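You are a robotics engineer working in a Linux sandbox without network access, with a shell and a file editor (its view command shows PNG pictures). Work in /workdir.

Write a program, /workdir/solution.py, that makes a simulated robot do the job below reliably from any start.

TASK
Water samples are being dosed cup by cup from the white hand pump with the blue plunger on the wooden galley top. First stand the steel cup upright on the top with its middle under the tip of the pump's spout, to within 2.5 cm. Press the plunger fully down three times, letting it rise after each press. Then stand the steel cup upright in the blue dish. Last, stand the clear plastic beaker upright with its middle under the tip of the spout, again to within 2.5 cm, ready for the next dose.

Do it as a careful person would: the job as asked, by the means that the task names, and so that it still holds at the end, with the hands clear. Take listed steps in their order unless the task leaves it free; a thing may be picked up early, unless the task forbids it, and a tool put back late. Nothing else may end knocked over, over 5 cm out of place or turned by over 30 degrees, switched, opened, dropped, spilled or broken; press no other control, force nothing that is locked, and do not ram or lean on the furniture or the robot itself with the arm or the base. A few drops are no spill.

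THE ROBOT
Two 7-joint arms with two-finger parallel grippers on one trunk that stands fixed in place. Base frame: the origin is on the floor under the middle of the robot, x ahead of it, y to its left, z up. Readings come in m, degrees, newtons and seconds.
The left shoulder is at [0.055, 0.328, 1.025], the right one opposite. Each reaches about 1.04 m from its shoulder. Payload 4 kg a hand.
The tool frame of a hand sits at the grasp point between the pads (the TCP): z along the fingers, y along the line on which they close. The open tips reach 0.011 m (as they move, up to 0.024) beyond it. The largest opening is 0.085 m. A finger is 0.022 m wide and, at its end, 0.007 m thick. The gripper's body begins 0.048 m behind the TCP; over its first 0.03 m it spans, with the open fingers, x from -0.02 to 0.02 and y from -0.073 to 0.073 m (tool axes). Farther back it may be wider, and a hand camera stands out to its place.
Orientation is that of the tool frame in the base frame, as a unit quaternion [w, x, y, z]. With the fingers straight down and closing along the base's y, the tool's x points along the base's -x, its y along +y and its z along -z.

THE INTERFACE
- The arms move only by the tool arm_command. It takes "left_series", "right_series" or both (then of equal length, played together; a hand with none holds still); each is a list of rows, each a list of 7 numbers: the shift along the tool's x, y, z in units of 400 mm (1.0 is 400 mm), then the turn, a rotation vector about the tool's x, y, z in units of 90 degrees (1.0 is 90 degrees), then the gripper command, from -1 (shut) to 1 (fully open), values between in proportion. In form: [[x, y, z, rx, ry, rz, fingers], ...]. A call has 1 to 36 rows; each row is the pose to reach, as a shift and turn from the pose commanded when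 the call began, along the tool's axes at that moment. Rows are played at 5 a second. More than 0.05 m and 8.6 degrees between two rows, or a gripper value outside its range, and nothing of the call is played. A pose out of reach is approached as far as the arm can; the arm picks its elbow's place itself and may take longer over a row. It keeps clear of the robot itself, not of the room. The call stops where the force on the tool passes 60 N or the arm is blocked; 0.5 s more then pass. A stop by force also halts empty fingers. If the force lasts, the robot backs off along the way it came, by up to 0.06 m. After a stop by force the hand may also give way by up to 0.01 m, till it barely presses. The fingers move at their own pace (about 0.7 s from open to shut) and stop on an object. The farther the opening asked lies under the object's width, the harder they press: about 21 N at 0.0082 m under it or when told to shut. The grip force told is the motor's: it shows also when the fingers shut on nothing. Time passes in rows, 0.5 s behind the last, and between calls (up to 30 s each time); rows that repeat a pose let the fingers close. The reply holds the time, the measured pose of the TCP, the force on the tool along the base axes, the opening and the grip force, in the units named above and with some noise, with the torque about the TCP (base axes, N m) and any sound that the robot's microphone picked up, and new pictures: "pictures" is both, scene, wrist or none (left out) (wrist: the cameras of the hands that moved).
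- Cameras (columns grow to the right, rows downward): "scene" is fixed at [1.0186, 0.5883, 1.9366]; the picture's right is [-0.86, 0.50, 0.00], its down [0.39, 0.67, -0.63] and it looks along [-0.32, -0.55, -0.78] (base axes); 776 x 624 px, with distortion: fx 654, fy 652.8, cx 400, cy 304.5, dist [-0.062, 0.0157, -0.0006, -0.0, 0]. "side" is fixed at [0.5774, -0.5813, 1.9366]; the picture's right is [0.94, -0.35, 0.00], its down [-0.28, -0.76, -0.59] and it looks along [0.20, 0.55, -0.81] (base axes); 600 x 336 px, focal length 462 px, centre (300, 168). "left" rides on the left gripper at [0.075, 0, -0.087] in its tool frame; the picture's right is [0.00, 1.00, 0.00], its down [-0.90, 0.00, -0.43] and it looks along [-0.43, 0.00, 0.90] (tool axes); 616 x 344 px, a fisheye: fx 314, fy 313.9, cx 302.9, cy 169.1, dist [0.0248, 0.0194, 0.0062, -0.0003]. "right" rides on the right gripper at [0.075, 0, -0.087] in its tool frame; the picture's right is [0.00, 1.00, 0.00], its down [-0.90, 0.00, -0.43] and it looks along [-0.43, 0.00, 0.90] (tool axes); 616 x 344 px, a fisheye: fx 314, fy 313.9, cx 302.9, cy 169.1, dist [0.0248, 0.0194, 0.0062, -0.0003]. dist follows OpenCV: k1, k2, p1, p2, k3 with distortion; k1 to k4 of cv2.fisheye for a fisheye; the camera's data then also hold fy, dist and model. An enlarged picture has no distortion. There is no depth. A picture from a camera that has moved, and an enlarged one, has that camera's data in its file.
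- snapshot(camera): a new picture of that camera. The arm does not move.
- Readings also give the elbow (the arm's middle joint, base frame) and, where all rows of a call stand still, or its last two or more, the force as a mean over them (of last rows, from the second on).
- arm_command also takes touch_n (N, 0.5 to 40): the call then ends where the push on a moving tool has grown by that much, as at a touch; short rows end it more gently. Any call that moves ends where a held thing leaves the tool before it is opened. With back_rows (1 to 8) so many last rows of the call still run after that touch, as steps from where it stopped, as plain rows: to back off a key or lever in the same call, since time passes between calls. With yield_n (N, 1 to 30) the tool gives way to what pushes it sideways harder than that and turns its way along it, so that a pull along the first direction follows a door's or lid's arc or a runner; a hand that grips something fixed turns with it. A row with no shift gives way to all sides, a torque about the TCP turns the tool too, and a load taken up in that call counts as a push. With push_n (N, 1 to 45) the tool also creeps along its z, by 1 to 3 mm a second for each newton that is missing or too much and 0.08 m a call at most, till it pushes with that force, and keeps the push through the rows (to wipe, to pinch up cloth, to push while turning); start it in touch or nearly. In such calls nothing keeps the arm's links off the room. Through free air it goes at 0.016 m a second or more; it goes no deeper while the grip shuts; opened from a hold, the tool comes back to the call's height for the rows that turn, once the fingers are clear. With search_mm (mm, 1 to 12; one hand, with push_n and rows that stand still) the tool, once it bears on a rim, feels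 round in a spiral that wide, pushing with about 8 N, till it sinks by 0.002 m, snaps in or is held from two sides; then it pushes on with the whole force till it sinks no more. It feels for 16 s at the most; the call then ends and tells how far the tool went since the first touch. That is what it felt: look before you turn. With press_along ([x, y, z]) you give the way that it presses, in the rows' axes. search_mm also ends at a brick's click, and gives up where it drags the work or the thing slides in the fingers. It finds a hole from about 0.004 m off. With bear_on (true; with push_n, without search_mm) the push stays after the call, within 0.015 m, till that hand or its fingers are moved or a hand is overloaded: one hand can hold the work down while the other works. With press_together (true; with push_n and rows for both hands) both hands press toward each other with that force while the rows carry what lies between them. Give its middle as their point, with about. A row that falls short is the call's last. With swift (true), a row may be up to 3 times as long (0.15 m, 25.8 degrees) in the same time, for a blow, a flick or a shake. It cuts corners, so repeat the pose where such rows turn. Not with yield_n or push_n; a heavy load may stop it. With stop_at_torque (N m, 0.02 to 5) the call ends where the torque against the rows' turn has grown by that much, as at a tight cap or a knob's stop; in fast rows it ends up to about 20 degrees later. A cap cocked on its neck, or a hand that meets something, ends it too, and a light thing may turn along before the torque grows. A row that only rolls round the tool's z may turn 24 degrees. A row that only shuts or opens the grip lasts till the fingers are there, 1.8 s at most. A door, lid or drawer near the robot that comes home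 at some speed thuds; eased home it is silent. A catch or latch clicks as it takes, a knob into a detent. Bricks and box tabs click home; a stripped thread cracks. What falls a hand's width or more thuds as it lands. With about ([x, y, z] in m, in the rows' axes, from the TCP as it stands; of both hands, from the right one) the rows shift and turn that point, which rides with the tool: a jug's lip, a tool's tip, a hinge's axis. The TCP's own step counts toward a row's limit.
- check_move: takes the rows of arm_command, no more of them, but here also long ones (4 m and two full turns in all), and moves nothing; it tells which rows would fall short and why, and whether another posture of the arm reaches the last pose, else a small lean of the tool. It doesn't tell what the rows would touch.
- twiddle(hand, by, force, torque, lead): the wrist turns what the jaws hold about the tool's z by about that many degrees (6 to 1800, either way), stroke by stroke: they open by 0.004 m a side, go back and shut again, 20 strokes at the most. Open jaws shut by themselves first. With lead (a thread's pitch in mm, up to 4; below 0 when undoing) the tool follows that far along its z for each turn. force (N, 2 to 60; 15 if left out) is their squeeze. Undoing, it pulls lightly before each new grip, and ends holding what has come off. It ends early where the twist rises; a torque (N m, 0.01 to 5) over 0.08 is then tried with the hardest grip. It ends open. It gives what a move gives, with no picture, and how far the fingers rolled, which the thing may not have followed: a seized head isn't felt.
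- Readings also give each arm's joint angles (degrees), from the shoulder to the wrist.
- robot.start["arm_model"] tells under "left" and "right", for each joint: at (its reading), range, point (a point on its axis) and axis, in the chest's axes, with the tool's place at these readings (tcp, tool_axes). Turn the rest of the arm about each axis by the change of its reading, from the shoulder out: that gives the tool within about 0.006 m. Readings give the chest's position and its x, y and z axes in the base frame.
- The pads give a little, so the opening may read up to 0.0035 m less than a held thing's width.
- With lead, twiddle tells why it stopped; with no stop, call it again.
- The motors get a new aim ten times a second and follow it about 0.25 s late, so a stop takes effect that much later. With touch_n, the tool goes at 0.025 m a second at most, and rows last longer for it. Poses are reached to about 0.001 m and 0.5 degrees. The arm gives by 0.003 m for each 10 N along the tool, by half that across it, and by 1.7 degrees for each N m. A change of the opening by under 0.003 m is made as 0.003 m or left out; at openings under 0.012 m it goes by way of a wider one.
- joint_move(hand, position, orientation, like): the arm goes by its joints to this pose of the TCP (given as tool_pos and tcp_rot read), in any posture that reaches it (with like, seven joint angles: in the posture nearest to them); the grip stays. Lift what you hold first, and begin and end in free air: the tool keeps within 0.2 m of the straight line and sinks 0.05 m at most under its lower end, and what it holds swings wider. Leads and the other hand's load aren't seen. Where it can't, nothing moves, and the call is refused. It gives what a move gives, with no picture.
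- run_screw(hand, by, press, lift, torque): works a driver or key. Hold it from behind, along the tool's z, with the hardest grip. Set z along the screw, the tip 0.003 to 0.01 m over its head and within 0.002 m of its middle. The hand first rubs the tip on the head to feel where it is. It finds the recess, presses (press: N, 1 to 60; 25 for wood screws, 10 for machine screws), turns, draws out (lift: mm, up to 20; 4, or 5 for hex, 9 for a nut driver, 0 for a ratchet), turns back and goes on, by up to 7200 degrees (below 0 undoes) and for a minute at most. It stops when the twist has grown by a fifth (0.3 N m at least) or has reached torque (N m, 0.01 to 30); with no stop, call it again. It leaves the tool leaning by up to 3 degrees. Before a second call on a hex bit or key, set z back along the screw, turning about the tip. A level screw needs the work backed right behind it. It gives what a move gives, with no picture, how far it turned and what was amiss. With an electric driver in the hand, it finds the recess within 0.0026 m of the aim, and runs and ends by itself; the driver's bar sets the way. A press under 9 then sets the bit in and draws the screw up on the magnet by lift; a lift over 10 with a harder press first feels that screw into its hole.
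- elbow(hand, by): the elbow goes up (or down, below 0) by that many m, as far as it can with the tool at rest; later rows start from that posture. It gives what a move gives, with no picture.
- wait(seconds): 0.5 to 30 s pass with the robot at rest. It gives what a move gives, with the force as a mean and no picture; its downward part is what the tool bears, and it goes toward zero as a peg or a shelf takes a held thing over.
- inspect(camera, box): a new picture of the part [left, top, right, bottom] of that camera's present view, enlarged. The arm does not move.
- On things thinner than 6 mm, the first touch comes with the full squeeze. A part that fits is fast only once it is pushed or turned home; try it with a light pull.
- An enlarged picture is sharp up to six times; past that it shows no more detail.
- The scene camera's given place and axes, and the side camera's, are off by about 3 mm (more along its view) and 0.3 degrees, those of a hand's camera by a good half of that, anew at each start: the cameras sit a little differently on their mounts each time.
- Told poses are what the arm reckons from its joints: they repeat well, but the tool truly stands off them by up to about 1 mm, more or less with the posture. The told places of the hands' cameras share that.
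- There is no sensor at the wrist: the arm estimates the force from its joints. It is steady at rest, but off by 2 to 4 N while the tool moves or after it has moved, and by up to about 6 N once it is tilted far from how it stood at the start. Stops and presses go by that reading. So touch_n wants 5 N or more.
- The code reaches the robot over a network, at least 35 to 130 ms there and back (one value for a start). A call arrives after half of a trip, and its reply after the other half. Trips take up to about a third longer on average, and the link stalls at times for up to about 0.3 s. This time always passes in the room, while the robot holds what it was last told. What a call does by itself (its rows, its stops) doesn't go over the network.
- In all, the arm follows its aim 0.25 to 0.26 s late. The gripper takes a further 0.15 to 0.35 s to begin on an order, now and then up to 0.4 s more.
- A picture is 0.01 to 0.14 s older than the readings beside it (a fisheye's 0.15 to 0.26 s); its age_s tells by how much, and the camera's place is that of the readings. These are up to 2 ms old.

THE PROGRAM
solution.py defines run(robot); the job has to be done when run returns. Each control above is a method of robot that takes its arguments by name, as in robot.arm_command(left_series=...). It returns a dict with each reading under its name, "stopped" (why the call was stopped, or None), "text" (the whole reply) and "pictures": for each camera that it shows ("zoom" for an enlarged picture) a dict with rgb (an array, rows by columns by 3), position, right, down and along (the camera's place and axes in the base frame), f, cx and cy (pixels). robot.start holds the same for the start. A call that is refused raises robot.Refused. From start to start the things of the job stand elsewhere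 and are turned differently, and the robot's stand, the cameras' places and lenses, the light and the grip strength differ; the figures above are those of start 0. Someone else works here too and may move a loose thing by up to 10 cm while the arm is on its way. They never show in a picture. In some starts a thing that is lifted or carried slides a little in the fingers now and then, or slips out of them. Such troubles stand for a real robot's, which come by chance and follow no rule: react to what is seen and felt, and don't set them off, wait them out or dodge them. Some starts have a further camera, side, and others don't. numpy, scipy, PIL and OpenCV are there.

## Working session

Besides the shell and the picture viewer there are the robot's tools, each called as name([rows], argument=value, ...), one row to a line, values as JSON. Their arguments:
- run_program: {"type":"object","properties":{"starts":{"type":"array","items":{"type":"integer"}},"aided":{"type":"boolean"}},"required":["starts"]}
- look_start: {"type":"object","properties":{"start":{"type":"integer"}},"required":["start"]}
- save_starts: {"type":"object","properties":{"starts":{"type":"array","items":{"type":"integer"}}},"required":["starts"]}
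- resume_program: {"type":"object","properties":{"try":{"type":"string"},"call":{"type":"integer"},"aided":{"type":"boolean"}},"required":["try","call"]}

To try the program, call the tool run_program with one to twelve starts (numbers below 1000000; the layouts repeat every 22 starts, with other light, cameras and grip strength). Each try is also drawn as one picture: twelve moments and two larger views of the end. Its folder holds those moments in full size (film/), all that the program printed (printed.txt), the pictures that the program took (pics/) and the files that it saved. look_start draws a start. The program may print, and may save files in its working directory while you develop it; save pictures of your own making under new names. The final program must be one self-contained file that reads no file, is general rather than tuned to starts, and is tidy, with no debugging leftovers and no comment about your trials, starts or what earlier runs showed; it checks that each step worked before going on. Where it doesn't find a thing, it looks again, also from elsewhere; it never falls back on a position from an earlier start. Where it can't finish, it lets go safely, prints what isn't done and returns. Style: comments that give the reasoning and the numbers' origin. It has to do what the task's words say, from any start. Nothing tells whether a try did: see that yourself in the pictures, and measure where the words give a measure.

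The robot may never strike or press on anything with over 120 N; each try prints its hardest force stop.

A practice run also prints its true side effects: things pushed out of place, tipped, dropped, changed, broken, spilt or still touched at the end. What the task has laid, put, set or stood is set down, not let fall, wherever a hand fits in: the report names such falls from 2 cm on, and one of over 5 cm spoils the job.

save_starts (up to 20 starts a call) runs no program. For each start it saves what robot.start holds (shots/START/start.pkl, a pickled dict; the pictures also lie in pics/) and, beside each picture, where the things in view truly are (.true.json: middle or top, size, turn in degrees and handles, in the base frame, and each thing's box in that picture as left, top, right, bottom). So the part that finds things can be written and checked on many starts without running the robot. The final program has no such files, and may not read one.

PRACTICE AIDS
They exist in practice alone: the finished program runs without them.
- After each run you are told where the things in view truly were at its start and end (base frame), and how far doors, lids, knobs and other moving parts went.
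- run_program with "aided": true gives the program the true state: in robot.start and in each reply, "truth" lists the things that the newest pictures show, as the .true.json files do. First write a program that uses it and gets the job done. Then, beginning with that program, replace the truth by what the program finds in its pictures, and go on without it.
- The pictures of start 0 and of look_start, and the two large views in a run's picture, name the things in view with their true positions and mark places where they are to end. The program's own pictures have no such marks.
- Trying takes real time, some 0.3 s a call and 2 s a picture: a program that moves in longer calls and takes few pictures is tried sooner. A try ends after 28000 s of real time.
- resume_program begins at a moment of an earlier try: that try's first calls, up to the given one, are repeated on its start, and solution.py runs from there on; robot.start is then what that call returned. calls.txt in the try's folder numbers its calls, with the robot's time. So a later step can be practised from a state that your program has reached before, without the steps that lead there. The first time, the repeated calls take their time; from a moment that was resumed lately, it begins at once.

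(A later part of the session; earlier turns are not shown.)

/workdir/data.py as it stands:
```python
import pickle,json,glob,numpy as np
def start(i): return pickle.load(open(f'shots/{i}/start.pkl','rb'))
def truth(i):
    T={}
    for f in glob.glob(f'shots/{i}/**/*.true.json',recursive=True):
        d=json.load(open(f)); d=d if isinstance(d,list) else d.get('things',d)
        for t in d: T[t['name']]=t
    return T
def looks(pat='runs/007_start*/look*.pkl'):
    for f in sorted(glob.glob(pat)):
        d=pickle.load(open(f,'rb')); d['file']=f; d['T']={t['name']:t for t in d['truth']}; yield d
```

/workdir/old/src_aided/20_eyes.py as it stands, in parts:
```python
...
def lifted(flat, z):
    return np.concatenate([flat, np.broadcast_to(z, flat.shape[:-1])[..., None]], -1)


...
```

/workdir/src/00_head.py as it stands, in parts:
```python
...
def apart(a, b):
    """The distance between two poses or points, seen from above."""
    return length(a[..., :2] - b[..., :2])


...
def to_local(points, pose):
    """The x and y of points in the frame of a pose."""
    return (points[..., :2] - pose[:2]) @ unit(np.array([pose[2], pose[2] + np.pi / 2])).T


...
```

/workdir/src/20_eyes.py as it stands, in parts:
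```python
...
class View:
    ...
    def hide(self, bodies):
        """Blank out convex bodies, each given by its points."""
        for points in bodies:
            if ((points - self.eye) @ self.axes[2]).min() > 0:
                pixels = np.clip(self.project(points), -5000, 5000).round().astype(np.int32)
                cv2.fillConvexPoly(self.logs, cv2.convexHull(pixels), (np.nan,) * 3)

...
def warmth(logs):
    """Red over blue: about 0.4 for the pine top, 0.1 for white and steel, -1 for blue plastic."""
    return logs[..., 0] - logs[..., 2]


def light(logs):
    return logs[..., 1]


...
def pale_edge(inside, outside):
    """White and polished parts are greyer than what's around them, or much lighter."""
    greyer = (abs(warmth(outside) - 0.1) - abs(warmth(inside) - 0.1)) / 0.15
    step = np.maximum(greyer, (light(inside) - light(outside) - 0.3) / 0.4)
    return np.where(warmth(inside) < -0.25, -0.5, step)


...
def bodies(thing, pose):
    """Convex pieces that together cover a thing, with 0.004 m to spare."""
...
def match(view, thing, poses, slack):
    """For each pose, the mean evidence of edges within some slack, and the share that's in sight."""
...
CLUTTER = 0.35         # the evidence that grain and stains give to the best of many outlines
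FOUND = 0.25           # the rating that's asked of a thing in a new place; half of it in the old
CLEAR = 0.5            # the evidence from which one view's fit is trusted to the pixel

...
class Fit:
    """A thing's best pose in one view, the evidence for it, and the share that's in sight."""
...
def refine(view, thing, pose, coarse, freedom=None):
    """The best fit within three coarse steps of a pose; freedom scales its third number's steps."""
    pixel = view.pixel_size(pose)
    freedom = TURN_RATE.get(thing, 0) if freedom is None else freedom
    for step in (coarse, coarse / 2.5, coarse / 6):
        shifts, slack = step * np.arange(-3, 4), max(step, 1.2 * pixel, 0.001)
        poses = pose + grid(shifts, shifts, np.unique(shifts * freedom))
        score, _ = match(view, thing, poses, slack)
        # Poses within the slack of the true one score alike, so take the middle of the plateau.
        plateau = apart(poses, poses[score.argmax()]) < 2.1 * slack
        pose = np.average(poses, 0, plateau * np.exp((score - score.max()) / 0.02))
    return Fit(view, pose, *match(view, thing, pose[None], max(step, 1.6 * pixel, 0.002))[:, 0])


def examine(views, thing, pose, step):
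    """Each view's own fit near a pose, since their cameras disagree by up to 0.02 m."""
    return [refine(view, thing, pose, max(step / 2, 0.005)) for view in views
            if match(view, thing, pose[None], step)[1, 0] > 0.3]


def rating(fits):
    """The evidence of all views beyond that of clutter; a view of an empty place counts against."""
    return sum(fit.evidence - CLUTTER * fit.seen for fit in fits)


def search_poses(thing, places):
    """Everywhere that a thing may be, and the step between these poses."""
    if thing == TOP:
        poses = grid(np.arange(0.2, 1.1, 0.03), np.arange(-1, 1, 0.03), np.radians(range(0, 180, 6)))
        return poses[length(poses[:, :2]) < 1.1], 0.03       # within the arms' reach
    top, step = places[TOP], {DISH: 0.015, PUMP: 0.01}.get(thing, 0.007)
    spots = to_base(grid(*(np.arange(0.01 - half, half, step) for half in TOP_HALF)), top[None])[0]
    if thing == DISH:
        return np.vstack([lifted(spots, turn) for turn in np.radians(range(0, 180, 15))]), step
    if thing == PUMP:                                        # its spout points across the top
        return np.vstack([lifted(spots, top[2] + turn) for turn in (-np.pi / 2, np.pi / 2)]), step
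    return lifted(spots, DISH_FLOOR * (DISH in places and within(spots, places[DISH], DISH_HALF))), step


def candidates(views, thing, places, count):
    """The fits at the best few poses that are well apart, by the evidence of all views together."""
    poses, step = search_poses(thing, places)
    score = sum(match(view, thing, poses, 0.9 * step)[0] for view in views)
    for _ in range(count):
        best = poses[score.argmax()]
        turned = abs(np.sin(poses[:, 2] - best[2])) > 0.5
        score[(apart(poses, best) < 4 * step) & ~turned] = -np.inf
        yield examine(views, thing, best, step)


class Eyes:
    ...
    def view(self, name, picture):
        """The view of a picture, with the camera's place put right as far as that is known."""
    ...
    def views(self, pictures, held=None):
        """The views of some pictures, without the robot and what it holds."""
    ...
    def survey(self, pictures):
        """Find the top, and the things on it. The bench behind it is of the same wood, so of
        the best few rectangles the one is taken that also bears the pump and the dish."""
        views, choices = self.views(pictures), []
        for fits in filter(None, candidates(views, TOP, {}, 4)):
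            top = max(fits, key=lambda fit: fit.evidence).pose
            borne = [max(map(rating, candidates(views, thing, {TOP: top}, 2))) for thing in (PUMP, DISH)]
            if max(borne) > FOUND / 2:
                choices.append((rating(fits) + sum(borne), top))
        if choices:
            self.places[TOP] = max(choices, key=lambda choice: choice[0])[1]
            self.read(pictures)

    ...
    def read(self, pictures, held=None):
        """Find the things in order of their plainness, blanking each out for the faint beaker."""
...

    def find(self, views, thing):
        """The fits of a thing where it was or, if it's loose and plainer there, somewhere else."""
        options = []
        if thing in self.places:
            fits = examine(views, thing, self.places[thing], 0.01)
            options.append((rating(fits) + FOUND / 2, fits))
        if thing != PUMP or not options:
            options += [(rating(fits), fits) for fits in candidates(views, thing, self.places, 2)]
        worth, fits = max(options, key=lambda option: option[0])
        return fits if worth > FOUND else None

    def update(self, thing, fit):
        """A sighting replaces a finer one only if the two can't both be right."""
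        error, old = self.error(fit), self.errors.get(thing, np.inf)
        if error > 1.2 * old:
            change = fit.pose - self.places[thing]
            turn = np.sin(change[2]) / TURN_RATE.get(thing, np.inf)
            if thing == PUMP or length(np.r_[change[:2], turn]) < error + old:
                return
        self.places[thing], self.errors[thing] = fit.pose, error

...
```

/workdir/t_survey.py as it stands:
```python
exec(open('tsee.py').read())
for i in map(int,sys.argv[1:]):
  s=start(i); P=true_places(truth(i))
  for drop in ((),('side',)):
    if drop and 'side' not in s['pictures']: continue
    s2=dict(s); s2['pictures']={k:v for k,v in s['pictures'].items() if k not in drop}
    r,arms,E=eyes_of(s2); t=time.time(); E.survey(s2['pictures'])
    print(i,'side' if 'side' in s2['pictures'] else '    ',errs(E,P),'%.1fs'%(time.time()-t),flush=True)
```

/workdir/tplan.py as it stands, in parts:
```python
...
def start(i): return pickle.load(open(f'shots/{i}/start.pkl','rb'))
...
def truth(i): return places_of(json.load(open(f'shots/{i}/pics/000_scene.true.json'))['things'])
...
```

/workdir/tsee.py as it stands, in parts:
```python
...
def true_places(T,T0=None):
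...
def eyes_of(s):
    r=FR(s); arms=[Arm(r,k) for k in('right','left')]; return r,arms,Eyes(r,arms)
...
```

View /workdir/v/pumps.png

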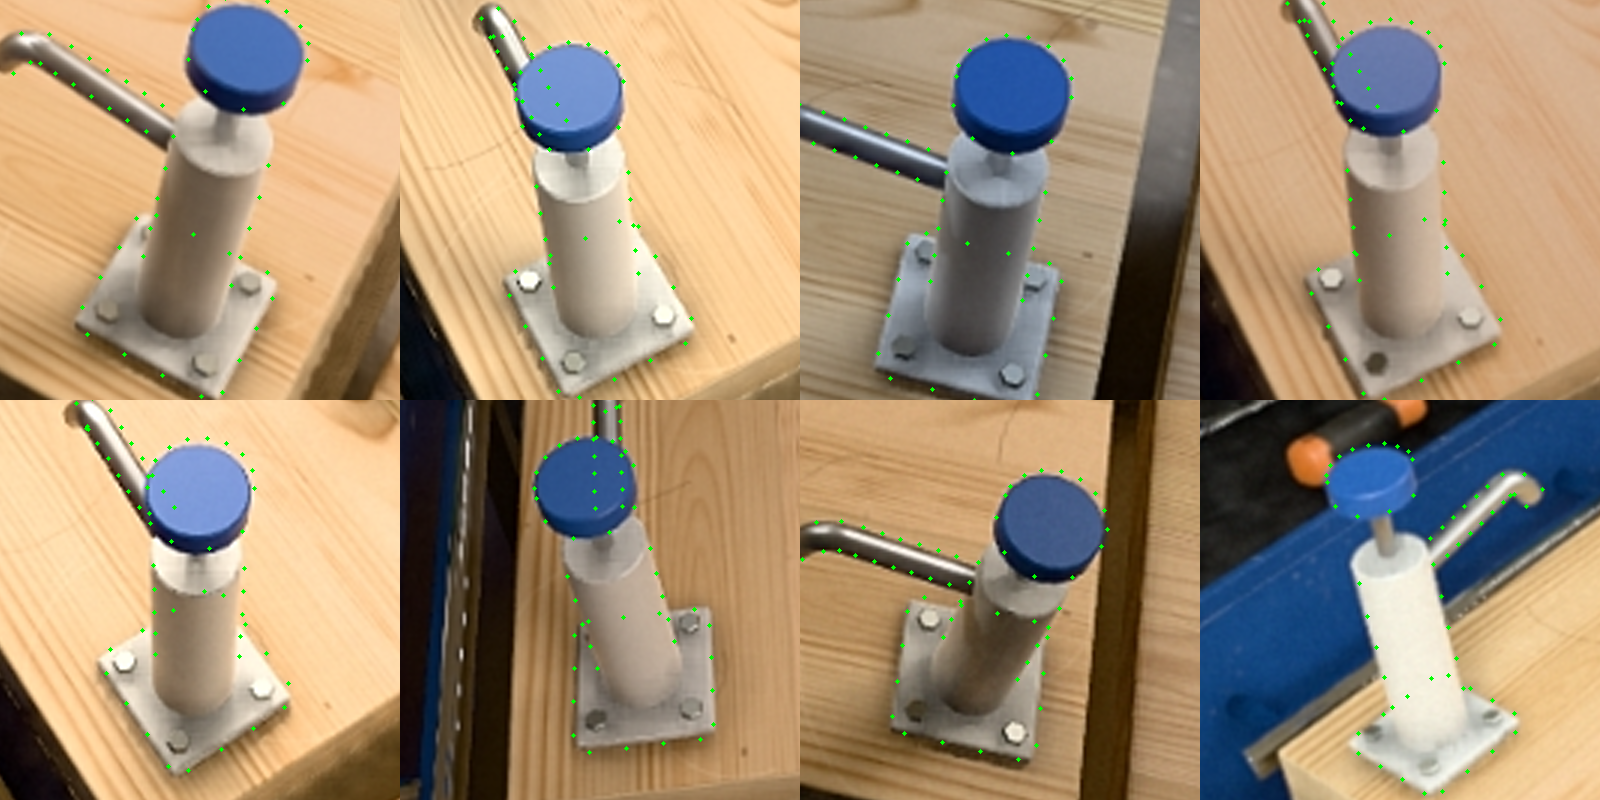

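```bash
cd /workdir; python - <<'E'
s=open('src/20_eyes.py').read()
s=s.replace('''    """White and polished parts are greyer than what's around them, or much lighter."""
    greyer = (abs(warmth(outside) - 0.1) - abs(warmth(inside) - 0.1)) / 0.15
    step = np.maximum(greyer, (light(inside) - light(outside) - 0.3) / 0.4)
    return np.where(warmth(inside) < -0.25, -0.5, step)
''','''    """White and polished parts are cooler than the pine, and much lighter than all else."""
    step = np.maximum((warmth(outside) - warmth(inside)) / 0.15,
                      (light(inside) - light(outside) - 0.3) / 0.4)
    return np.where(warmth(inside) < -0.45, -0.5, step)
''')
s=s.replace('''    if thing == PUMP:                                        # its spout points across the top
        return np.vstack([lifted(spots, top[2] + turn) for turn in (-np.pi / 2, np.pi / 2)]), step
''','''    if thing == PUMP:                                        # its spout points in over the top
        return lifted(spots, top[2] - np.copysign(np.pi / 2, to_local(spots, top)[:, 1])), step
''')
s=s.replace('''    return Fit(view, pose, *match(view, thing, pose[None], max(step, 1.6 * pixel, 0.002))[:, 0])
''','''    # A camera's error in its own height shifts the tall pump's cap against its foot.
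    slack = max(step, 1.6 * pixel, 0.004 if thing == PUMP else 0.002)
    return Fit(view, pose, *match(view, thing, pose[None], slack)[:, 0])
''')
s=s.replace('''    score = sum(match(view, thing, poses, 0.9 * step)[0] for view in views)
''','''    score = sum([1, -CLUTTER / 2] @ match(view, thing, poses, 0.9 * step) for view in views)
''')
open('src/20_eyes.py','w').write(s)
E
cat > t_ev.py <<'E'
exec(open('tsee.py').read())
for i in map(int,sys.argv[2:]):
    s=start(i); P=true_places(truth(i)); thing={'pump':PUMP,'cup':CUP,'beaker':BEAKER,'dish':DISH}[sys.argv[1]]
    r,arms,E=eyes_of(s); V=E.views(s['pictures'])
    if thing==BEAKER:
        for v in V:
            for o in (PUMP,DISH,CUP): v.hide(bodies(o,P[o]))
    def d(fits): return ' '.join(f'{f.view.name[0:2]} {f.evidence:.2f}/{f.seen:.1f}' for f in fits)+f' => {rating(fits):.2f}'
    print(i,' | '.join(('TRUE ' if apart(fits[0].pose,P[thing])<0.025 else '')+d(fits) for fits in candidates([v for v in V if v.name!='side'],thing,P,3) if fits))
E
python t_ev.py pump $(seq 0 39) > /tmp/p1.txt & python t_ev.py cup $(seq 0 39) > /tmp/p2.txt; wait; cat /tmp/p1.txt /tmp/p2.txt
```

```text
0 TRUE sc 0.79/1.0 => 0.44 | sc 0.23/1.0 ri 0.16/0.9 => -0.28 | sc 0.24/1.0 ri 0.06/0.5 => -0.22
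1 TRUE sc 0.70/1.0 => 0.35 | sc 0.34/1.0 ri 0.05/0.4 => -0.10 | sc 0.44/1.0 ri 0.03/1.0 => -0.22
2 TRUE sc 0.73/1.0 => 0.38 | sc 0.06/1.0 => -0.29 | sc 0.18/1.0 => -0.17
3 TRUE sc 0.72/1.0 => 0.37 | sc 0.35/1.0 => -0.00 | sc 0.12/1.0 ri 0.15/0.5 => -0.26
4 TRUE sc 0.85/1.0 => 0.50 | sc 0.31/1.0 le 0.11/0.4 => -0.08 | sc 0.27/1.0 => -0.08
5 TRUE sc 0.73/1.0 => 0.38 | sc 0.36/1.0 => 0.01 | sc 0.36/1.0 ri 0.07/0.3 => -0.03
6 TRUE sc 0.81/1.0 => 0.46 | sc 0.27/1.0 => -0.08 | sc 0.31/1.0 => -0.04
7 TRUE sc 0.70/1.0 => 0.35 | TRUE sc 0.34/1.0 => -0.01 | sc 0.20/1.0 le 0.15/0.5 => -0.19
8 TRUE sc 0.85/1.0 => 0.50 | sc 0.17/1.0 le 0.18/0.6 => -0.21 | sc 0.12/1.0 ri 0.21/0.7 => -0.26
9 TRUE sc 0.59/1.0 => 0.24 | sc 0.18/1.0 le 0.22/0.7 => -0.21 | sc 0.08/1.0 le 0.15/0.3 => -0.25
10 TRUE sc 0.79/1.0 => 0.44 | TRUE sc 0.35/1.0 => 0.00 | sc 0.17/1.0 => -0.18
11 TRUE sc 0.78/1.0 => 0.43 | sc 0.16/1.0 le 0.23/0.6 => -0.17 | TRUE sc 0.34/1.0 => -0.01
12 TRUE sc 0.63/1.0 => 0.28 | sc 0.29/1.0 => -0.06 | sc 0.16/0.9 ri 0.09/0.6 => -0.26
13 TRUE sc 0.75/1.0 => 0.40 | sc 0.16/1.0 => -0.19 | sc 0.20/1.0 => -0.15
14 TRUE sc 0.78/1.0 => 0.43 | sc 0.05/1.0 => -0.30 | TRUE sc 0.36/1.0 => 0.01
15 TRUE sc 0.54/1.0 => 0.19 | sc 0.12/1.0 ri 0.16/0.5 => -0.24 | sc 0.13/1.0 ri 0.13/0.4 => -0.25
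16 TRUE sc 0.74/1.0 => 0.39 | TRUE sc 0.39/1.0 => 0.04 | sc 0.14/1.0 ri 0.16/0.5 => -0.23
17 TRUE sc 0.84/1.0 => 0.49 | sc 0.34/1.0 ri 0.04/0.3 le 0.08/0.3 => -0.12 | sc 0.22/1.0 le 0.17/0.6 => -0.15
18 TRUE sc 0.58/1.0 => 0.23 | sc 0.20/1.0 ri 0.15/0.4 => -0.16 | sc 0.12/1.0 ri 0.11/0.4 => -0.27
19 TRUE sc 0.65/1.0 => 0.30 | sc 0.33/1.0 => -0.02 | TRUE sc 0.35/1.0 => -0.00
20 TRUE sc 0.82/1.0 => 0.47 | sc 0.35/1.0 le 0.17/0.6 => -0.04 | sc 0.26/1.0 le 0.10/0.4 => -0.14
21 TRUE sc 0.90/1.0 => 0.55 | sc 0.38/1.0 => 0.03 | sc 0.33/1.0 => -0.02
22 TRUE sc 0.76/1.0 => 0.41 | sc 0.23/1.0 ri 0.06/0.4 => -0.22 | sc 0.24/1.0 => -0.11
23 TRUE sc 0.65/1.0 => 0.30 | sc 0.28/1.0 ri 0.14/1.0 => -0.26 | sc 0.21/1.0 => -0.14
24 TRUE sc 0.79/1.0 => 0.44 | sc 0.42/1.0 => 0.07 | sc 0.27/0.9 le 0.03/0.4 => -0.16
25 TRUE sc 0.66/1.0 => 0.31 | sc 0.16/1.0 le 0.14/0.6 => -0.28 | TRUE sc 0.30/1.0 => -0.05
26 TRUE sc 0.77/1.0 => 0.42 | sc 0.15/1.0 le 0.18/0.5 => -0.20 | sc 0.10/1.0 => -0.25
27 TRUE sc 0.82/1.0 => 0.47 | sc 0.29/1.0 => -0.06 | sc 0.20/1.0 => -0.15
28 TRUE sc 0.66/1.0 => 0.31 | sc 0.22/1.0 => -0.13 | sc 0.27/1.0 le 0.06/0.4 => -0.17
29 TRUE sc 0.82/1.0 => 0.47 | sc 0.17/1.0 => -0.18 | sc 0.13/1.0 => -0.22
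30 TRUE sc 0.73/1.0 => 0.38 | sc 0.20/1.0 ri 0.12/0.6 le 0.16/0.4 => -0.20 | sc 0.23/1.0 => -0.12
31 TRUE sc 0.72/1.0 => 0.37 | TRUE sc 0.36/1.0 => 0.01 | sc 0.09/1.0 le 0.25/0.8 => -0.28
32 TRUE sc 0.68/1.0 => 0.33 | sc 0.09/1.0 le 0.15/0.4 => -0.25 | sc 0.25/1.0 => -0.10
33 TRUE sc 0.70/1.0 => 0.35 | sc 0.30/1.0 ri 0.17/0.5 => -0.06 | sc 0.35/1.0 => 0.00
34 TRUE sc 0.77/1.0 => 0.42 | sc 0.32/1.0 => -0.03 | sc 0.35/1.0 ri 0.08/0.4 => -0.05
35 TRUE sc 0.74/1.0 => 0.39 | sc 0.35/1.0 => 0.00 | sc 0.33/1.0 => -0.02
36 TRUE sc 0.73/1.0 => 0.38 | sc 0.45/1.0 ri 0.05/0.4 => 0.01 | sc 0.45/1.0 ri 0.11/0.5 => 0.04
37 TRUE sc 0.71/1.0 => 0.36 | sc 0.39/1.0 ri 0.15/0.4 => 0.03 | sc 0.38/1.0 ri 0.08/0.4 => -0.02
38 TRUE sc 0.73/1.0 => 0.38 | sc 0.36/1.0 => 0.01 | sc 0.24/1.0 => -0.11
39 TRUE sc 0.81/1.0 => 0.46 | sc 0.16/1.0 ri 0.14/0.3 => -0.15 | sc 0.22/1.0 => -0.13
0 TRUE sc 0.88/1.0 => 0.53 | sc 0.63/1.0 => 0.28 | sc 0.47/1.0 => 0.12
1 TRUE sc 0.97/1.0 => 0.62 | sc 0.45/1.0 => 0.10 | sc 0.40/1.0 => 0.05
2 TRUE sc 0.93/1.0 le 0.53/0.5 => 0.92 | sc 0.40/1.0 le 0.17/0.8 => -0.07 | sc 0.15/1.0 => -0.20
3 TRUE sc 1.00/1.0 le 0.44/0.5 => 0.93 | sc 0.38/1.0 => 0.03 | sc 0.48/1.0 => 0.13
4 TRUE sc 0.99/1.0 => 0.64 | sc 0.34/1.0 => -0.01 | sc 0.24/1.0 => -0.11
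5 TRUE sc 0.92/1.0 => 0.57 | sc 0.41/1.0 => 0.06 | sc 0.39/1.0 => 0.04
6 TRUE sc 1.00/1.0 => 0.65 | sc 0.55/1.0 ri 0.21/0.8 => 0.14 | sc 0.55/1.0 => 0.20
7 TRUE sc 0.94/1.0 => 0.59 | sc 0.33/1.0 le 0.22/1.0 => -0.14 | sc 0.14/1.0 ri 0.45/1.0 le 0.04/0.3 => -0.16
8 TRUE sc 1.00/1.0 ri 0.41/0.5 le 0.52/0.5 => 1.23 | sc 0.12/1.0 ri 0.31/0.6 => -0.12 | sc 0.28/1.0 => -0.07
9 TRUE sc 0.99/1.0 le 0.57/0.6 => 1.01 | sc 0.49/1.0 le 0.02/1.0 => -0.19 | sc 0.33/1.0 le 0.07/1.0 => -0.30
10 TRUE sc 1.00/1.0 le 0.67/0.7 => 1.08 | sc 0.24/1.0 => -0.11 | sc 0.50/1.0 => 0.15
11 TRUE sc 1.00/1.0 => 0.65 | sc 0.55/1.0 ri 0.01/0.5 => 0.04 | sc 0.33/1.0 => -0.02
12 TRUE sc 1.00/1.0 ri 0.95/1.0 => 1.25 | sc 0.40/1.0 => 0.05 | sc 0.34/0.6 => 0.13
13 TRUE sc 1.00/1.0 => 0.65 | sc 0.36/1.0 ri 0.19/1.0 => -0.14 | sc 0.45/1.0 ri 0.04/1.0 => -0.21
14 TRUE sc 1.00/1.0 le 0.61/0.7 => 1.02 | sc 0.34/1.0 => -0.01 | sc 0.52/1.0 => 0.17
15 TRUE sc 1.00/1.0 le 0.30/0.5 => 0.78 | sc 0.46/1.0 ri 0.14/0.6 => 0.05 | sc 0.32/1.0 => -0.03
16 TRUE sc 1.00/1.0 => 0.65 | sc 0.54/1.0 => 0.19 | sc 0.52/1.0 le 0.17/1.0 => -0.00
17 TRUE sc 1.00/1.0 => 0.65 | sc 0.49/1.0 ri 0.03/1.0 => -0.19 | sc 0.13/1.0 ri 0.35/0.6 => -0.08
18 TRUE sc 1.00/1.0 => 0.65 | sc 0.38/1.0 => 0.03 | sc 0.43/1.0 => 0.08
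19 TRUE sc 1.00/1.0 => 0.65 | sc 0.57/1.0 le 0.01/0.4 => 0.08 | sc 0.38/1.0 => 0.03
20 TRUE sc 1.00/1.0 => 0.65 | sc 0.57/1.0 => 0.22 | sc 0.49/1.0 => 0.14
21 TRUE sc 0.77/1.0 ri 0.67/0.7 => 0.86 | sc 0.37/1.0 ri 0.21/0.4 => 0.08 | sc 0.33/1.0 le 0.12/0.7 => -0.13
22 TRUE sc 0.99/1.0 => 0.64 | sc 0.23/1.0 ri 0.41/1.0 => -0.05 | sc 0.45/1.0 => 0.10
23 TRUE sc 0.99/1.0 => 0.64 | sc 0.47/1.0 => 0.12 | sc 0.48/1.0 => 0.13
24 TRUE sc 1.00/1.0 le 0.54/0.5 => 1.00 | sc 0.73/1.0 => 0.38 | sc 0.38/1.0 => 0.03
25 TRUE sc 1.00/1.0 le 0.55/0.6 => 1.00 | sc 0.54/1.0 => 0.19 | sc 0.57/1.0 => 0.22
26 TRUE sc 1.00/1.0 => 0.65 | sc 0.53/1.0 => 0.18 | sc 0.56/1.0 => 0.21
27 TRUE sc 1.00/1.0 => 0.65 | sc 0.63/1.0 => 0.28 | sc 0.48/1.0 => 0.13
28 TRUE sc 1.00/1.0 => 0.65 | sc 0.51/1.0 => 0.16 | sc 0.48/1.0 ri 0.18/0.6 => 0.09
29 TRUE sc 1.00/1.0 => 0.65 | sc 0.49/1.0 => 0.14 | sc 0.19/1.0 ri 0.29/0.6 => -0.08
30 TRUE sc 1.00/1.0 ri 0.46/0.5 le 0.54/0.5 => 1.30 | TRUE sc 1.00/1.0 ri 0.22/0.9 le 0.22/0.5 => 0.59 | sc 0.31/1.0 => -0.04
31 TRUE sc 1.00/1.0 le 0.79/1.0 => 1.09 | sc 0.39/1.0 => 0.04 | sc 0.46/1.0 => 0.11
32 TRUE sc 1.00/1.0 le 0.62/0.6 => 1.06 | sc 0.39/1.0 le 0.19/0.8 => -0.04 | sc 0.30/1.0 => -0.05
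33 TRUE sc 0.99/1.0 ri 0.38/0.4 => 0.89 | sc 0.45/1.0 => 0.10 | sc 0.39/1.0 => 0.04
34 TRUE sc 0.87/1.0 ri 0.94/1.0 => 1.11 | sc 0.64/1.0 => 0.29 | sc 0.63/1.0 ri 0.13/0.5 => 0.22
35 TRUE sc 0.84/1.0 => 0.49 | sc 0.49/1.0 => 0.14 | sc 0.41/1.0 => 0.06
36 TRUE sc 0.99/1.0 le 0.67/0.8 => 1.05 | sc 0.56/1.0 => 0.21 | sc 0.42/1.0 => 0.07
37 TRUE sc 1.00/1.0 le 0.29/0.4 => 0.79 | sc 0.42/1.0 => 0.07 | sc 0.51/1.0 => 0.16
38 TRUE sc 0.63/1.0 => 0.28 | sc 0.43/1.0 => 0.08 | sc 0.38/1.0 => 0.03
39 TRUE sc 1.00/1.0 => 0.65 | sc 0.62/1.0 => 0.27 | sc 0.60/1.0 => 0.25
```

```bash
cd /workdir; python t_ev.py beaker $(seq 0 39) > /tmp/p1.txt & python t_ev.py dish $(seq 0 39) > /tmp/p2.txt; wait; cat /tmp/p1.txt; cut -c1-110 /tmp/p2.txt
```

```text
0 TRUE sc 0.74/1.0 ri 0.26/0.6 => 0.46 | sc 0.40/1.0 ri 0.20/1.0 le 0.13/0.5 => -0.14 | sc 0.33/1.0 => -0.02
1 TRUE sc 1.00/1.0 ri 0.85/1.0 => 1.15 | TRUE sc 0.61/1.0 ri 0.49/1.0 => 0.40 | TRUE sc 1.00/1.0 ri 0.85/1.0 => 1.15
2 TRUE sc 0.95/1.0 => 0.60 | sc 0.41/1.0 le 0.34/1.0 => 0.05 | sc 0.45/1.0 le 0.20/0.9 => -0.02
3 TRUE sc 0.93/1.0 => 0.58 | sc 0.48/1.0 ri 0.33/1.0 => 0.12 | sc 0.43/1.0 ri 0.25/1.0 => -0.01
4 TRUE sc 1.00/1.0 le 0.75/0.8 => 1.14 | sc 0.35/1.0 ri 0.13/0.6 le 0.37/0.9 => -0.01 | sc 0.46/1.0 ri 0.25/0.8 => 0.07
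5 TRUE sc 1.00/1.0 ri 0.33/0.3 le 0.47/0.5 => 1.17 | TRUE sc 1.00/1.0 ri 0.16/0.4 => 0.66 | sc 0.48/1.0 => 0.13
6 TRUE sc 1.00/1.0 ri 0.33/0.3 le 0.39/0.4 => 1.12 | TRUE sc 1.00/1.0 ri 0.33/0.3 => 0.87 | TRUE sc 0.67/1.0 => 0.32
7 TRUE sc 1.00/1.0 => 0.65 | sc 0.56/1.0 => 0.21 | sc 0.54/1.0 => 0.19
8 TRUE sc 1.00/1.0 => 0.65 | sc 0.48/1.0 ri 0.07/0.3 le 0.23/0.4 => 0.18 | TRUE sc 1.00/1.0 => 0.65
9 TRUE sc 1.00/1.0 le 0.61/0.6 => 1.05 | sc 0.55/1.0 le 0.22/0.9 => 0.09 | sc 0.39/0.9 le 0.17/0.4 => 0.09
10 TRUE sc 1.00/1.0 le 1.00/1.0 => 1.30 | TRUE sc 1.00/1.0 le 0.60/1.0 => 0.90 | sc 0.37/1.0 le 0.30/1.0 => -0.02
11 TRUE sc 0.84/1.0 le 0.69/0.7 => 0.95 | sc 0.40/0.9 le 0.72/0.7 => 0.56 | sc 0.52/1.0 ri 0.29/1.0 => 0.10
12 TRUE sc 1.00/1.0 => 0.65 | sc 0.41/1.0 ri 0.28/1.0 => -0.00 | sc 0.51/0.8 ri 0.21/0.8 => 0.19
13 TRUE sc 1.00/1.0 le 0.42/0.4 => 0.92 | sc 0.52/1.0 ri 0.25/1.0 => 0.07 | sc 0.39/1.0 => 0.04
14 TRUE sc 1.00/1.0 ri 0.39/0.4 => 0.90 | sc 0.51/1.0 ri 0.30/1.0 => 0.11 | sc 0.40/1.0 => 0.05
15 TRUE sc 0.99/1.0 ri 0.83/1.0 => 1.12 | TRUE sc 0.93/1.0 ri 0.42/1.0 => 0.65 | sc 0.50/1.0 ri 0.24/0.8 => 0.11
16 TRUE sc 1.00/1.0 => 0.65 | sc 0.48/1.0 ri 0.32/1.0 => 0.10 | sc 0.42/1.0 ri 0.22/1.0 => -0.06
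17 TRUE sc 0.86/1.0 ri 0.08/0.4 le 0.61/0.6 => 0.83 | TRUE sc 0.86/1.0 ri 0.11/0.4 le 0.54/0.6 => 0.81 | sc 0.38/1.0 ri 0.15/0.4 le 0.25/0.8 => -0.01
18 TRUE sc 0.95/1.0 ri 1.00/1.0 => 1.25 | TRUE sc 0.91/1.0 ri 1.00/1.0 => 1.21 | sc 0.67/1.0 ri 0.29/1.0 => 0.26
19 TRUE sc 1.00/1.0 => 0.65 | sc 0.49/1.0 => 0.14 | sc 0.45/1.0 ri 0.13/0.3 => 0.12
20 TRUE sc 0.99/1.0 => 0.64 | sc 0.43/1.0 => 0.08 | TRUE sc 0.77/1.0 => 0.42
21 TRUE sc 0.78/0.8 ri 0.68/0.7 => 0.94 | TRUE sc 0.78/0.8 ri 0.09/0.5 => 0.43 | TRUE sc 0.75/0.8 ri 0.68/0.7 => 0.92
22 TRUE sc 0.91/1.0 ri 0.39/0.4 => 0.82 | sc 0.50/1.0 ri 0.40/1.0 => 0.20 | sc 0.59/1.0 ri 0.24/0.5 le 0.09/0.6 => 0.20
23 TRUE sc 0.83/1.0 ri 0.99/1.0 => 1.12 | sc 0.41/1.0 ri 0.73/1.0 => 0.44 | sc 0.30/1.0 ri 0.53/1.0 => 0.13
24 TRUE sc 1.00/1.0 => 0.65 | sc 0.49/0.9 le 0.26/1.0 => 0.08 | sc 0.51/1.0 le 0.18/1.0 => -0.00
25 TRUE sc 1.00/1.0 => 0.65 | sc 0.44/1.0 ri 0.08/0.3 le 0.28/0.3 => 0.22 | sc 0.42/1.0 => 0.07
26 TRUE sc 1.00/1.0 le 0.76/0.8 => 1.13 | sc 0.43/1.0 ri 0.25/1.0 => -0.02 | sc 0.16/1.0 ri 0.12/0.5 le 0.39/0.9 => -0.18
27 TRUE sc 1.00/1.0 ri 0.33/0.3 le 0.47/0.5 => 1.17 | sc 0.44/1.0 => 0.09 | TRUE sc 1.00/1.0 => 0.65
28 TRUE sc 0.98/1.0 ri 0.33/0.3 le 0.38/0.4 => 1.10 | TRUE sc 0.96/1.0 => 0.61 | sc 0.51/0.6 => 0.30
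29 TRUE sc 0.92/1.0 => 0.57 | sc 0.49/1.0 ri 0.23/1.0 => 0.03 | sc 0.42/1.0 ri 0.33/1.0 => 0.05
30 TRUE sc 1.00/1.0 => 0.65 | sc 0.53/1.0 => 0.18 | sc 0.41/1.0 le 0.24/0.4 => 0.16
31 TRUE sc 1.00/1.0 le 1.00/1.0 => 1.30 | TRUE sc 0.37/1.0 le 0.99/1.0 => 0.66 | sc 0.37/1.0 le 0.54/0.9 => 0.23
32 TRUE sc 1.00/1.0 le 1.00/1.0 => 1.30 | TRUE sc 1.00/1.0 le 0.91/1.0 => 1.21 | sc 0.42/1.0 le 0.31/1.0 => 0.02
33 TRUE sc 1.00/1.0 le 0.75/0.8 => 1.14 | sc 0.47/1.0 => 0.12 | sc 0.52/1.0 => 0.17
34 TRUE sc 1.00/1.0 => 0.65 | sc 0.54/1.0 ri 0.13/0.6 => 0.10 | sc 0.23/0.4 ri 0.30/0.7 => 0.16
35 TRUE sc 1.00/1.0 le 0.47/0.5 => 0.95 | sc 0.61/1.0 => 0.26 | sc 0.61/1.0 => 0.26
36 TRUE sc 1.00/1.0 ri 0.39/0.4 => 0.90 | sc 0.48/1.0 ri 0.35/1.0 => 0.14 | sc 0.52/1.0 => 0.17
37 TRUE sc 1.00/1.0 ri 1.00/1.0 => 1.30 | TRUE sc 0.64/0.9 ri 1.00/1.0 => 0.99 | TRUE sc 1.00/1.0 ri 0.44/1.0 => 0.74
38 TRUE sc 1.00/1.0 => 0.65 | sc 0.46/1.0 => 0.11 | sc 0.45/1.0 => 0.10
39 TRUE sc 1.00/1.0 ri 0.44/0.4 le 0.39/0.4 => 1.19 | TRUE sc 1.00/1.0 ri 0.42/0.4 le 0.36/0.4 => 1.16 | sc 0.42/1.0 ri 0.31/1.0 => 0.04
0 TRUE sc 1.00/1.0 ri 0.26/0.4 le 0.59/0.6 => 1.15 | TRUE sc 0.15/1.0 ri 0.14/0.4 le 0.17/0.6 => -0.24 | TRUE 
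1 TRUE sc 0.81/1.0 le 0.45/0.5 => 0.75 | TRUE sc 0.40/1.0 le 0.34/0.5 => 0.22 | TRUE sc 0.34/1.0 le 0.42/0.5 =
2 TRUE sc 1.00/1.0 le 0.58/0.7 => 0.98 | TRUE sc 0.26/1.0 le 0.16/0.6 => -0.13 | TRUE sc 0.26/1.0 le 0.14/0.6 
3 TRUE sc 0.81/1.0 ri 0.44/0.5 le 0.42/0.4 => 0.99 | TRUE sc 0.43/1.0 ri 0.39/0.5 le 0.39/0.5 => 0.54 | TRUE s
4 TRUE sc 1.00/1.0 => 0.65 | TRUE sc 0.36/1.0 => 0.01 | TRUE sc 0.66/1.0 ri 0.20/0.4 => 0.39
5 TRUE sc 0.95/1.0 => 0.60 | TRUE sc 0.23/1.0 => -0.12 | sc 0.17/1.0 => -0.18
6 TRUE sc 0.96/1.0 => 0.61 | TRUE sc 0.20/1.0 => -0.15 | TRUE sc 0.20/1.0 => -0.15
7 TRUE sc 1.00/1.0 ri 0.53/0.7 le 0.50/0.5 => 1.26 | TRUE sc 0.27/1.0 ri 0.19/0.6 le 0.17/0.5 => -0.11 | TRUE 
8 TRUE sc 1.00/1.0 ri 0.40/0.5 le 0.29/0.3 => 1.06 | TRUE sc 0.25/1.0 ri 0.23/0.5 le 0.16/0.4 => -0.01 | sc 0.
9 TRUE sc 1.00/1.0 le 0.30/0.3 => 0.84 | TRUE sc 0.18/1.0 le 0.15/0.3 => -0.13 | TRUE sc 0.22/1.0 le 0.11/0.4 
10 TRUE sc 0.90/1.0 le 0.61/0.8 => 0.89 | TRUE sc 0.19/1.0 le 0.22/0.9 => -0.25 | TRUE sc 0.20/1.0 le 0.20/0.7
11 TRUE sc 1.00/1.0 => 0.65 | TRUE sc 0.27/1.0 => -0.08 | TRUE sc 0.21/1.0 => -0.14
12 TRUE sc 1.00/1.0 ri 0.34/0.4 le 0.39/0.4 => 1.12 | sc 0.36/1.0 ri 0.34/0.4 le 0.38/0.4 => 0.46 | TRUE sc 0.
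13 TRUE sc 0.84/1.0 ri 0.45/0.6 le 0.54/0.5 => 1.08 | TRUE sc 0.24/1.0 le 0.15/0.6 => -0.16 | sc 0.40/1.0 ri 0
14 TRUE sc 1.00/1.0 le 0.36/0.4 => 0.88 | TRUE sc 0.14/1.0 le 0.26/0.4 => -0.08 | TRUE sc 0.61/1.0 => 0.26
15 TRUE sc 0.67/1.0 => 0.32 | TRUE sc 0.17/1.0 => -0.18 | TRUE sc 0.14/1.0 => -0.21
16 TRUE sc 1.00/1.0 ri 0.32/0.6 le 0.61/0.6 => 1.16 | TRUE sc 0.20/1.0 ri 0.10/0.5 le 0.18/0.6 => -0.28 | sc 0
17 TRUE sc 1.00/1.0 => 0.65 | TRUE sc 0.20/1.0 => -0.15 | TRUE sc 0.23/1.0 => -0.12
18 TRUE sc 0.76/1.0 => 0.41 | TRUE sc 0.16/1.0 => -0.19 | TRUE sc 0.20/1.0 => -0.15
19 TRUE sc 0.95/1.0 => 0.60 | TRUE sc 0.28/1.0 => -0.07 | sc 0.15/1.0 => -0.20
20 TRUE sc 0.99/1.0 => 0.64 | sc 0.22/1.0 => -0.13 | TRUE sc 0.20/1.0 => -0.15
21 TRUE sc 0.99/1.0 ri 0.44/0.8 le 0.45/0.5 => 1.11 | TRUE sc 0.99/1.0 ri 0.44/0.8 le 0.45/0.5 => 1.11 | TRUE 
22 TRUE sc 1.00/1.0 ri 0.24/0.5 le 0.64/0.6 => 1.14 | TRUE sc 0.18/1.0 ri 0.13/0.5 le 0.21/0.6 => -0.24 | TRUE
23 TRUE sc 0.86/1.0 le 0.46/0.5 => 0.81 | TRUE sc 0.48/1.0 le 0.36/0.5 => 0.31 | sc 0.42/1.0 le 0.41/0.5 => 0.
24 TRUE sc 1.00/1.0 le 0.57/0.7 => 0.97 | sc 0.26/1.0 le 0.16/0.7 => -0.18 | sc 0.44/1.0 le 0.43/0.6 => 0.31
25 TRUE sc 1.00/1.0 ri 0.49/0.5 le 0.43/0.4 => 1.24 | sc 0.40/1.0 ri 0.41/0.5 le 0.39/0.5 => 0.51 | TRUE sc 0.
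26 TRUE sc 1.00/1.0 le 0.32/0.3 => 0.85 | TRUE sc 0.79/1.0 => 0.44 | TRUE sc 0.39/1.0 => 0.04
27 TRUE sc 0.99/1.0 => 0.64 | TRUE sc 0.28/1.0 => -0.07 | TRUE sc 0.21/1.0 => -0.14
28 TRUE sc 0.98/1.0 => 0.63 | TRUE sc 0.19/1.0 => -0.16 | TRUE sc 0.23/1.0 => -0.12
29 TRUE sc 0.99/1.0 ri 0.54/0.7 le 0.49/0.5 => 1.26 | TRUE sc 0.29/1.0 ri 0.21/0.6 le 0.22/0.6 => -0.07 | TRUE
30 TRUE sc 1.00/1.0 ri 0.45/0.5 le 0.35/0.4 => 1.14 | TRUE sc 0.31/1.0 ri 0.21/0.5 le 0.17/0.4 => 0.04 | TRUE 
31 TRUE sc 1.00/1.0 => 0.65 | TRUE sc 0.29/1.0 => -0.06 | TRUE sc 0.25/1.0 => -0.10
32 TRUE sc 0.93/1.0 le 0.74/0.8 => 1.06 | TRUE sc 0.19/1.0 le 0.25/0.9 => -0.23 | TRUE sc 0.23/1.0 le 0.16/0.7
33 TRUE sc 1.00/1.0 => 0.65 | TRUE sc 0.27/1.0 => -0.08 | TRUE sc 0.22/1.0 => -0.13
34 TRUE sc 1.00/1.0 le 0.38/0.4 => 0.89 | sc 0.36/1.0 ri 0.30/0.4 le 0.37/0.4 => 0.43 | TRUE sc 0.28/1.0 le 0.
35 TRUE sc 1.00/1.0 ri 0.50/0.6 le 0.50/0.5 => 1.28 | TRUE sc 0.21/1.0 ri 0.16/0.6 le 0.19/0.4 => -0.13 | TRUE
36 TRUE sc 0.92/1.0 le 0.36/0.4 => 0.80 | TRUE sc 0.45/1.0 le 0.15/0.4 => 0.11 | TRUE sc 0.13/1.0 le 0.25/0.4 
37 TRUE sc 0.99/1.0 => 0.64 | TRUE sc 0.27/1.0 => -0.08 | TRUE sc 0.27/1.0 => -0.08
38 TRUE sc 1.00/1.0 ri 0.40/0.6 le 0.61/0.6 => 1.25 | TRUE sc 0.24/1.0 ri 0.10/0.5 le 0.17/0.6 => -0.26 | TRUE
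39 TRUE sc 0.96/1.0 => 0.61 | TRUE sc 0.20/1.0 => -0.15 | TRUE sc 0.19/1.0 => -0.16
```

```bash
cd /workdir; python - <<'E'
s=open('src/20_eyes.py').read()
a=s.index("    def find(self, views, thing):"); b=s.index("    def update(self")
s=s[:a]+'''    def find(self, views, thing):
        """The fits of a thing where it was or, if it's loose and plainer there, somewhere else."""
        old, options = self.places.get(thing), []
        if old is not None:
            fits = examine(views, thing, old, 0.01)
            hidden = 1 - max((fit.seen for fit in fits), default=0)
            options.append((rating(fits) + FOUND + CLUTTER * hidden, fits))
        if old is None or options[0][0] < (FOUND if thing == PUMP else 1):
            for fits in filter(None, candidates(views, thing, self.places, 3)):
                far = old is not None and apart(fits[0].pose, old) > PUSHED
                options.append((rating(fits) - 2 * FOUND * far, fits))
        worth, fits = max(options, key=lambda option: option[0], default=(0, []))
        return fits if min(worth, rating(fits)) > FOUND else None

'''+s[b:]
s=s.replace('''FOUND = 0.25           # the rating that's asked of a thing in a new place; half of it in the old
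''','''FOUND = 0.15           # the rating that counts as a sighting, and the head start of the old place
PUSHED = 0.13          # someone may move a thing by 0.1 m; farther off, it needs more evidence
''')
s=s.replace("if max(borne) > FOUND / 2:","if max(borne) > FOUND:")
open('src/20_eyes.py','w').write(s)
E
(python t_survey.py $(seq 0 19) > /tmp/p1.txt 2>&1 &  python t_survey.py $(seq 20 39) > /tmp/p2.txt 2>&1; wait); cat /tmp/p1.txt /tmp/p2.txt | grep -E 'MISS|!!!|179|Error' ; cat /tmp/p1.txt /tmp/p2.txt | wc -l; tail -3 /tmp/p1.txt
```

```text
80
18       top  4.5/-0.2(0)  pump  5.3/-0.2(20)  dish  4.3/+0.4(21)   cup  5.2(18)  aker  2.8(6) 6.9s
19 side  top  4.4/-0.1(0)  pump  1.0/-0.1(22)  dish  3.0/-0.2(18)   cup  2.3(19)  aker  3.2(18) 8.1s
19       top  2.4/+0.0(0)  pump  0.9/+0.0(22)  dish  3.0/-0.2(18)   cup  2.2(19)  aker  2.9(18) 5.5s
```

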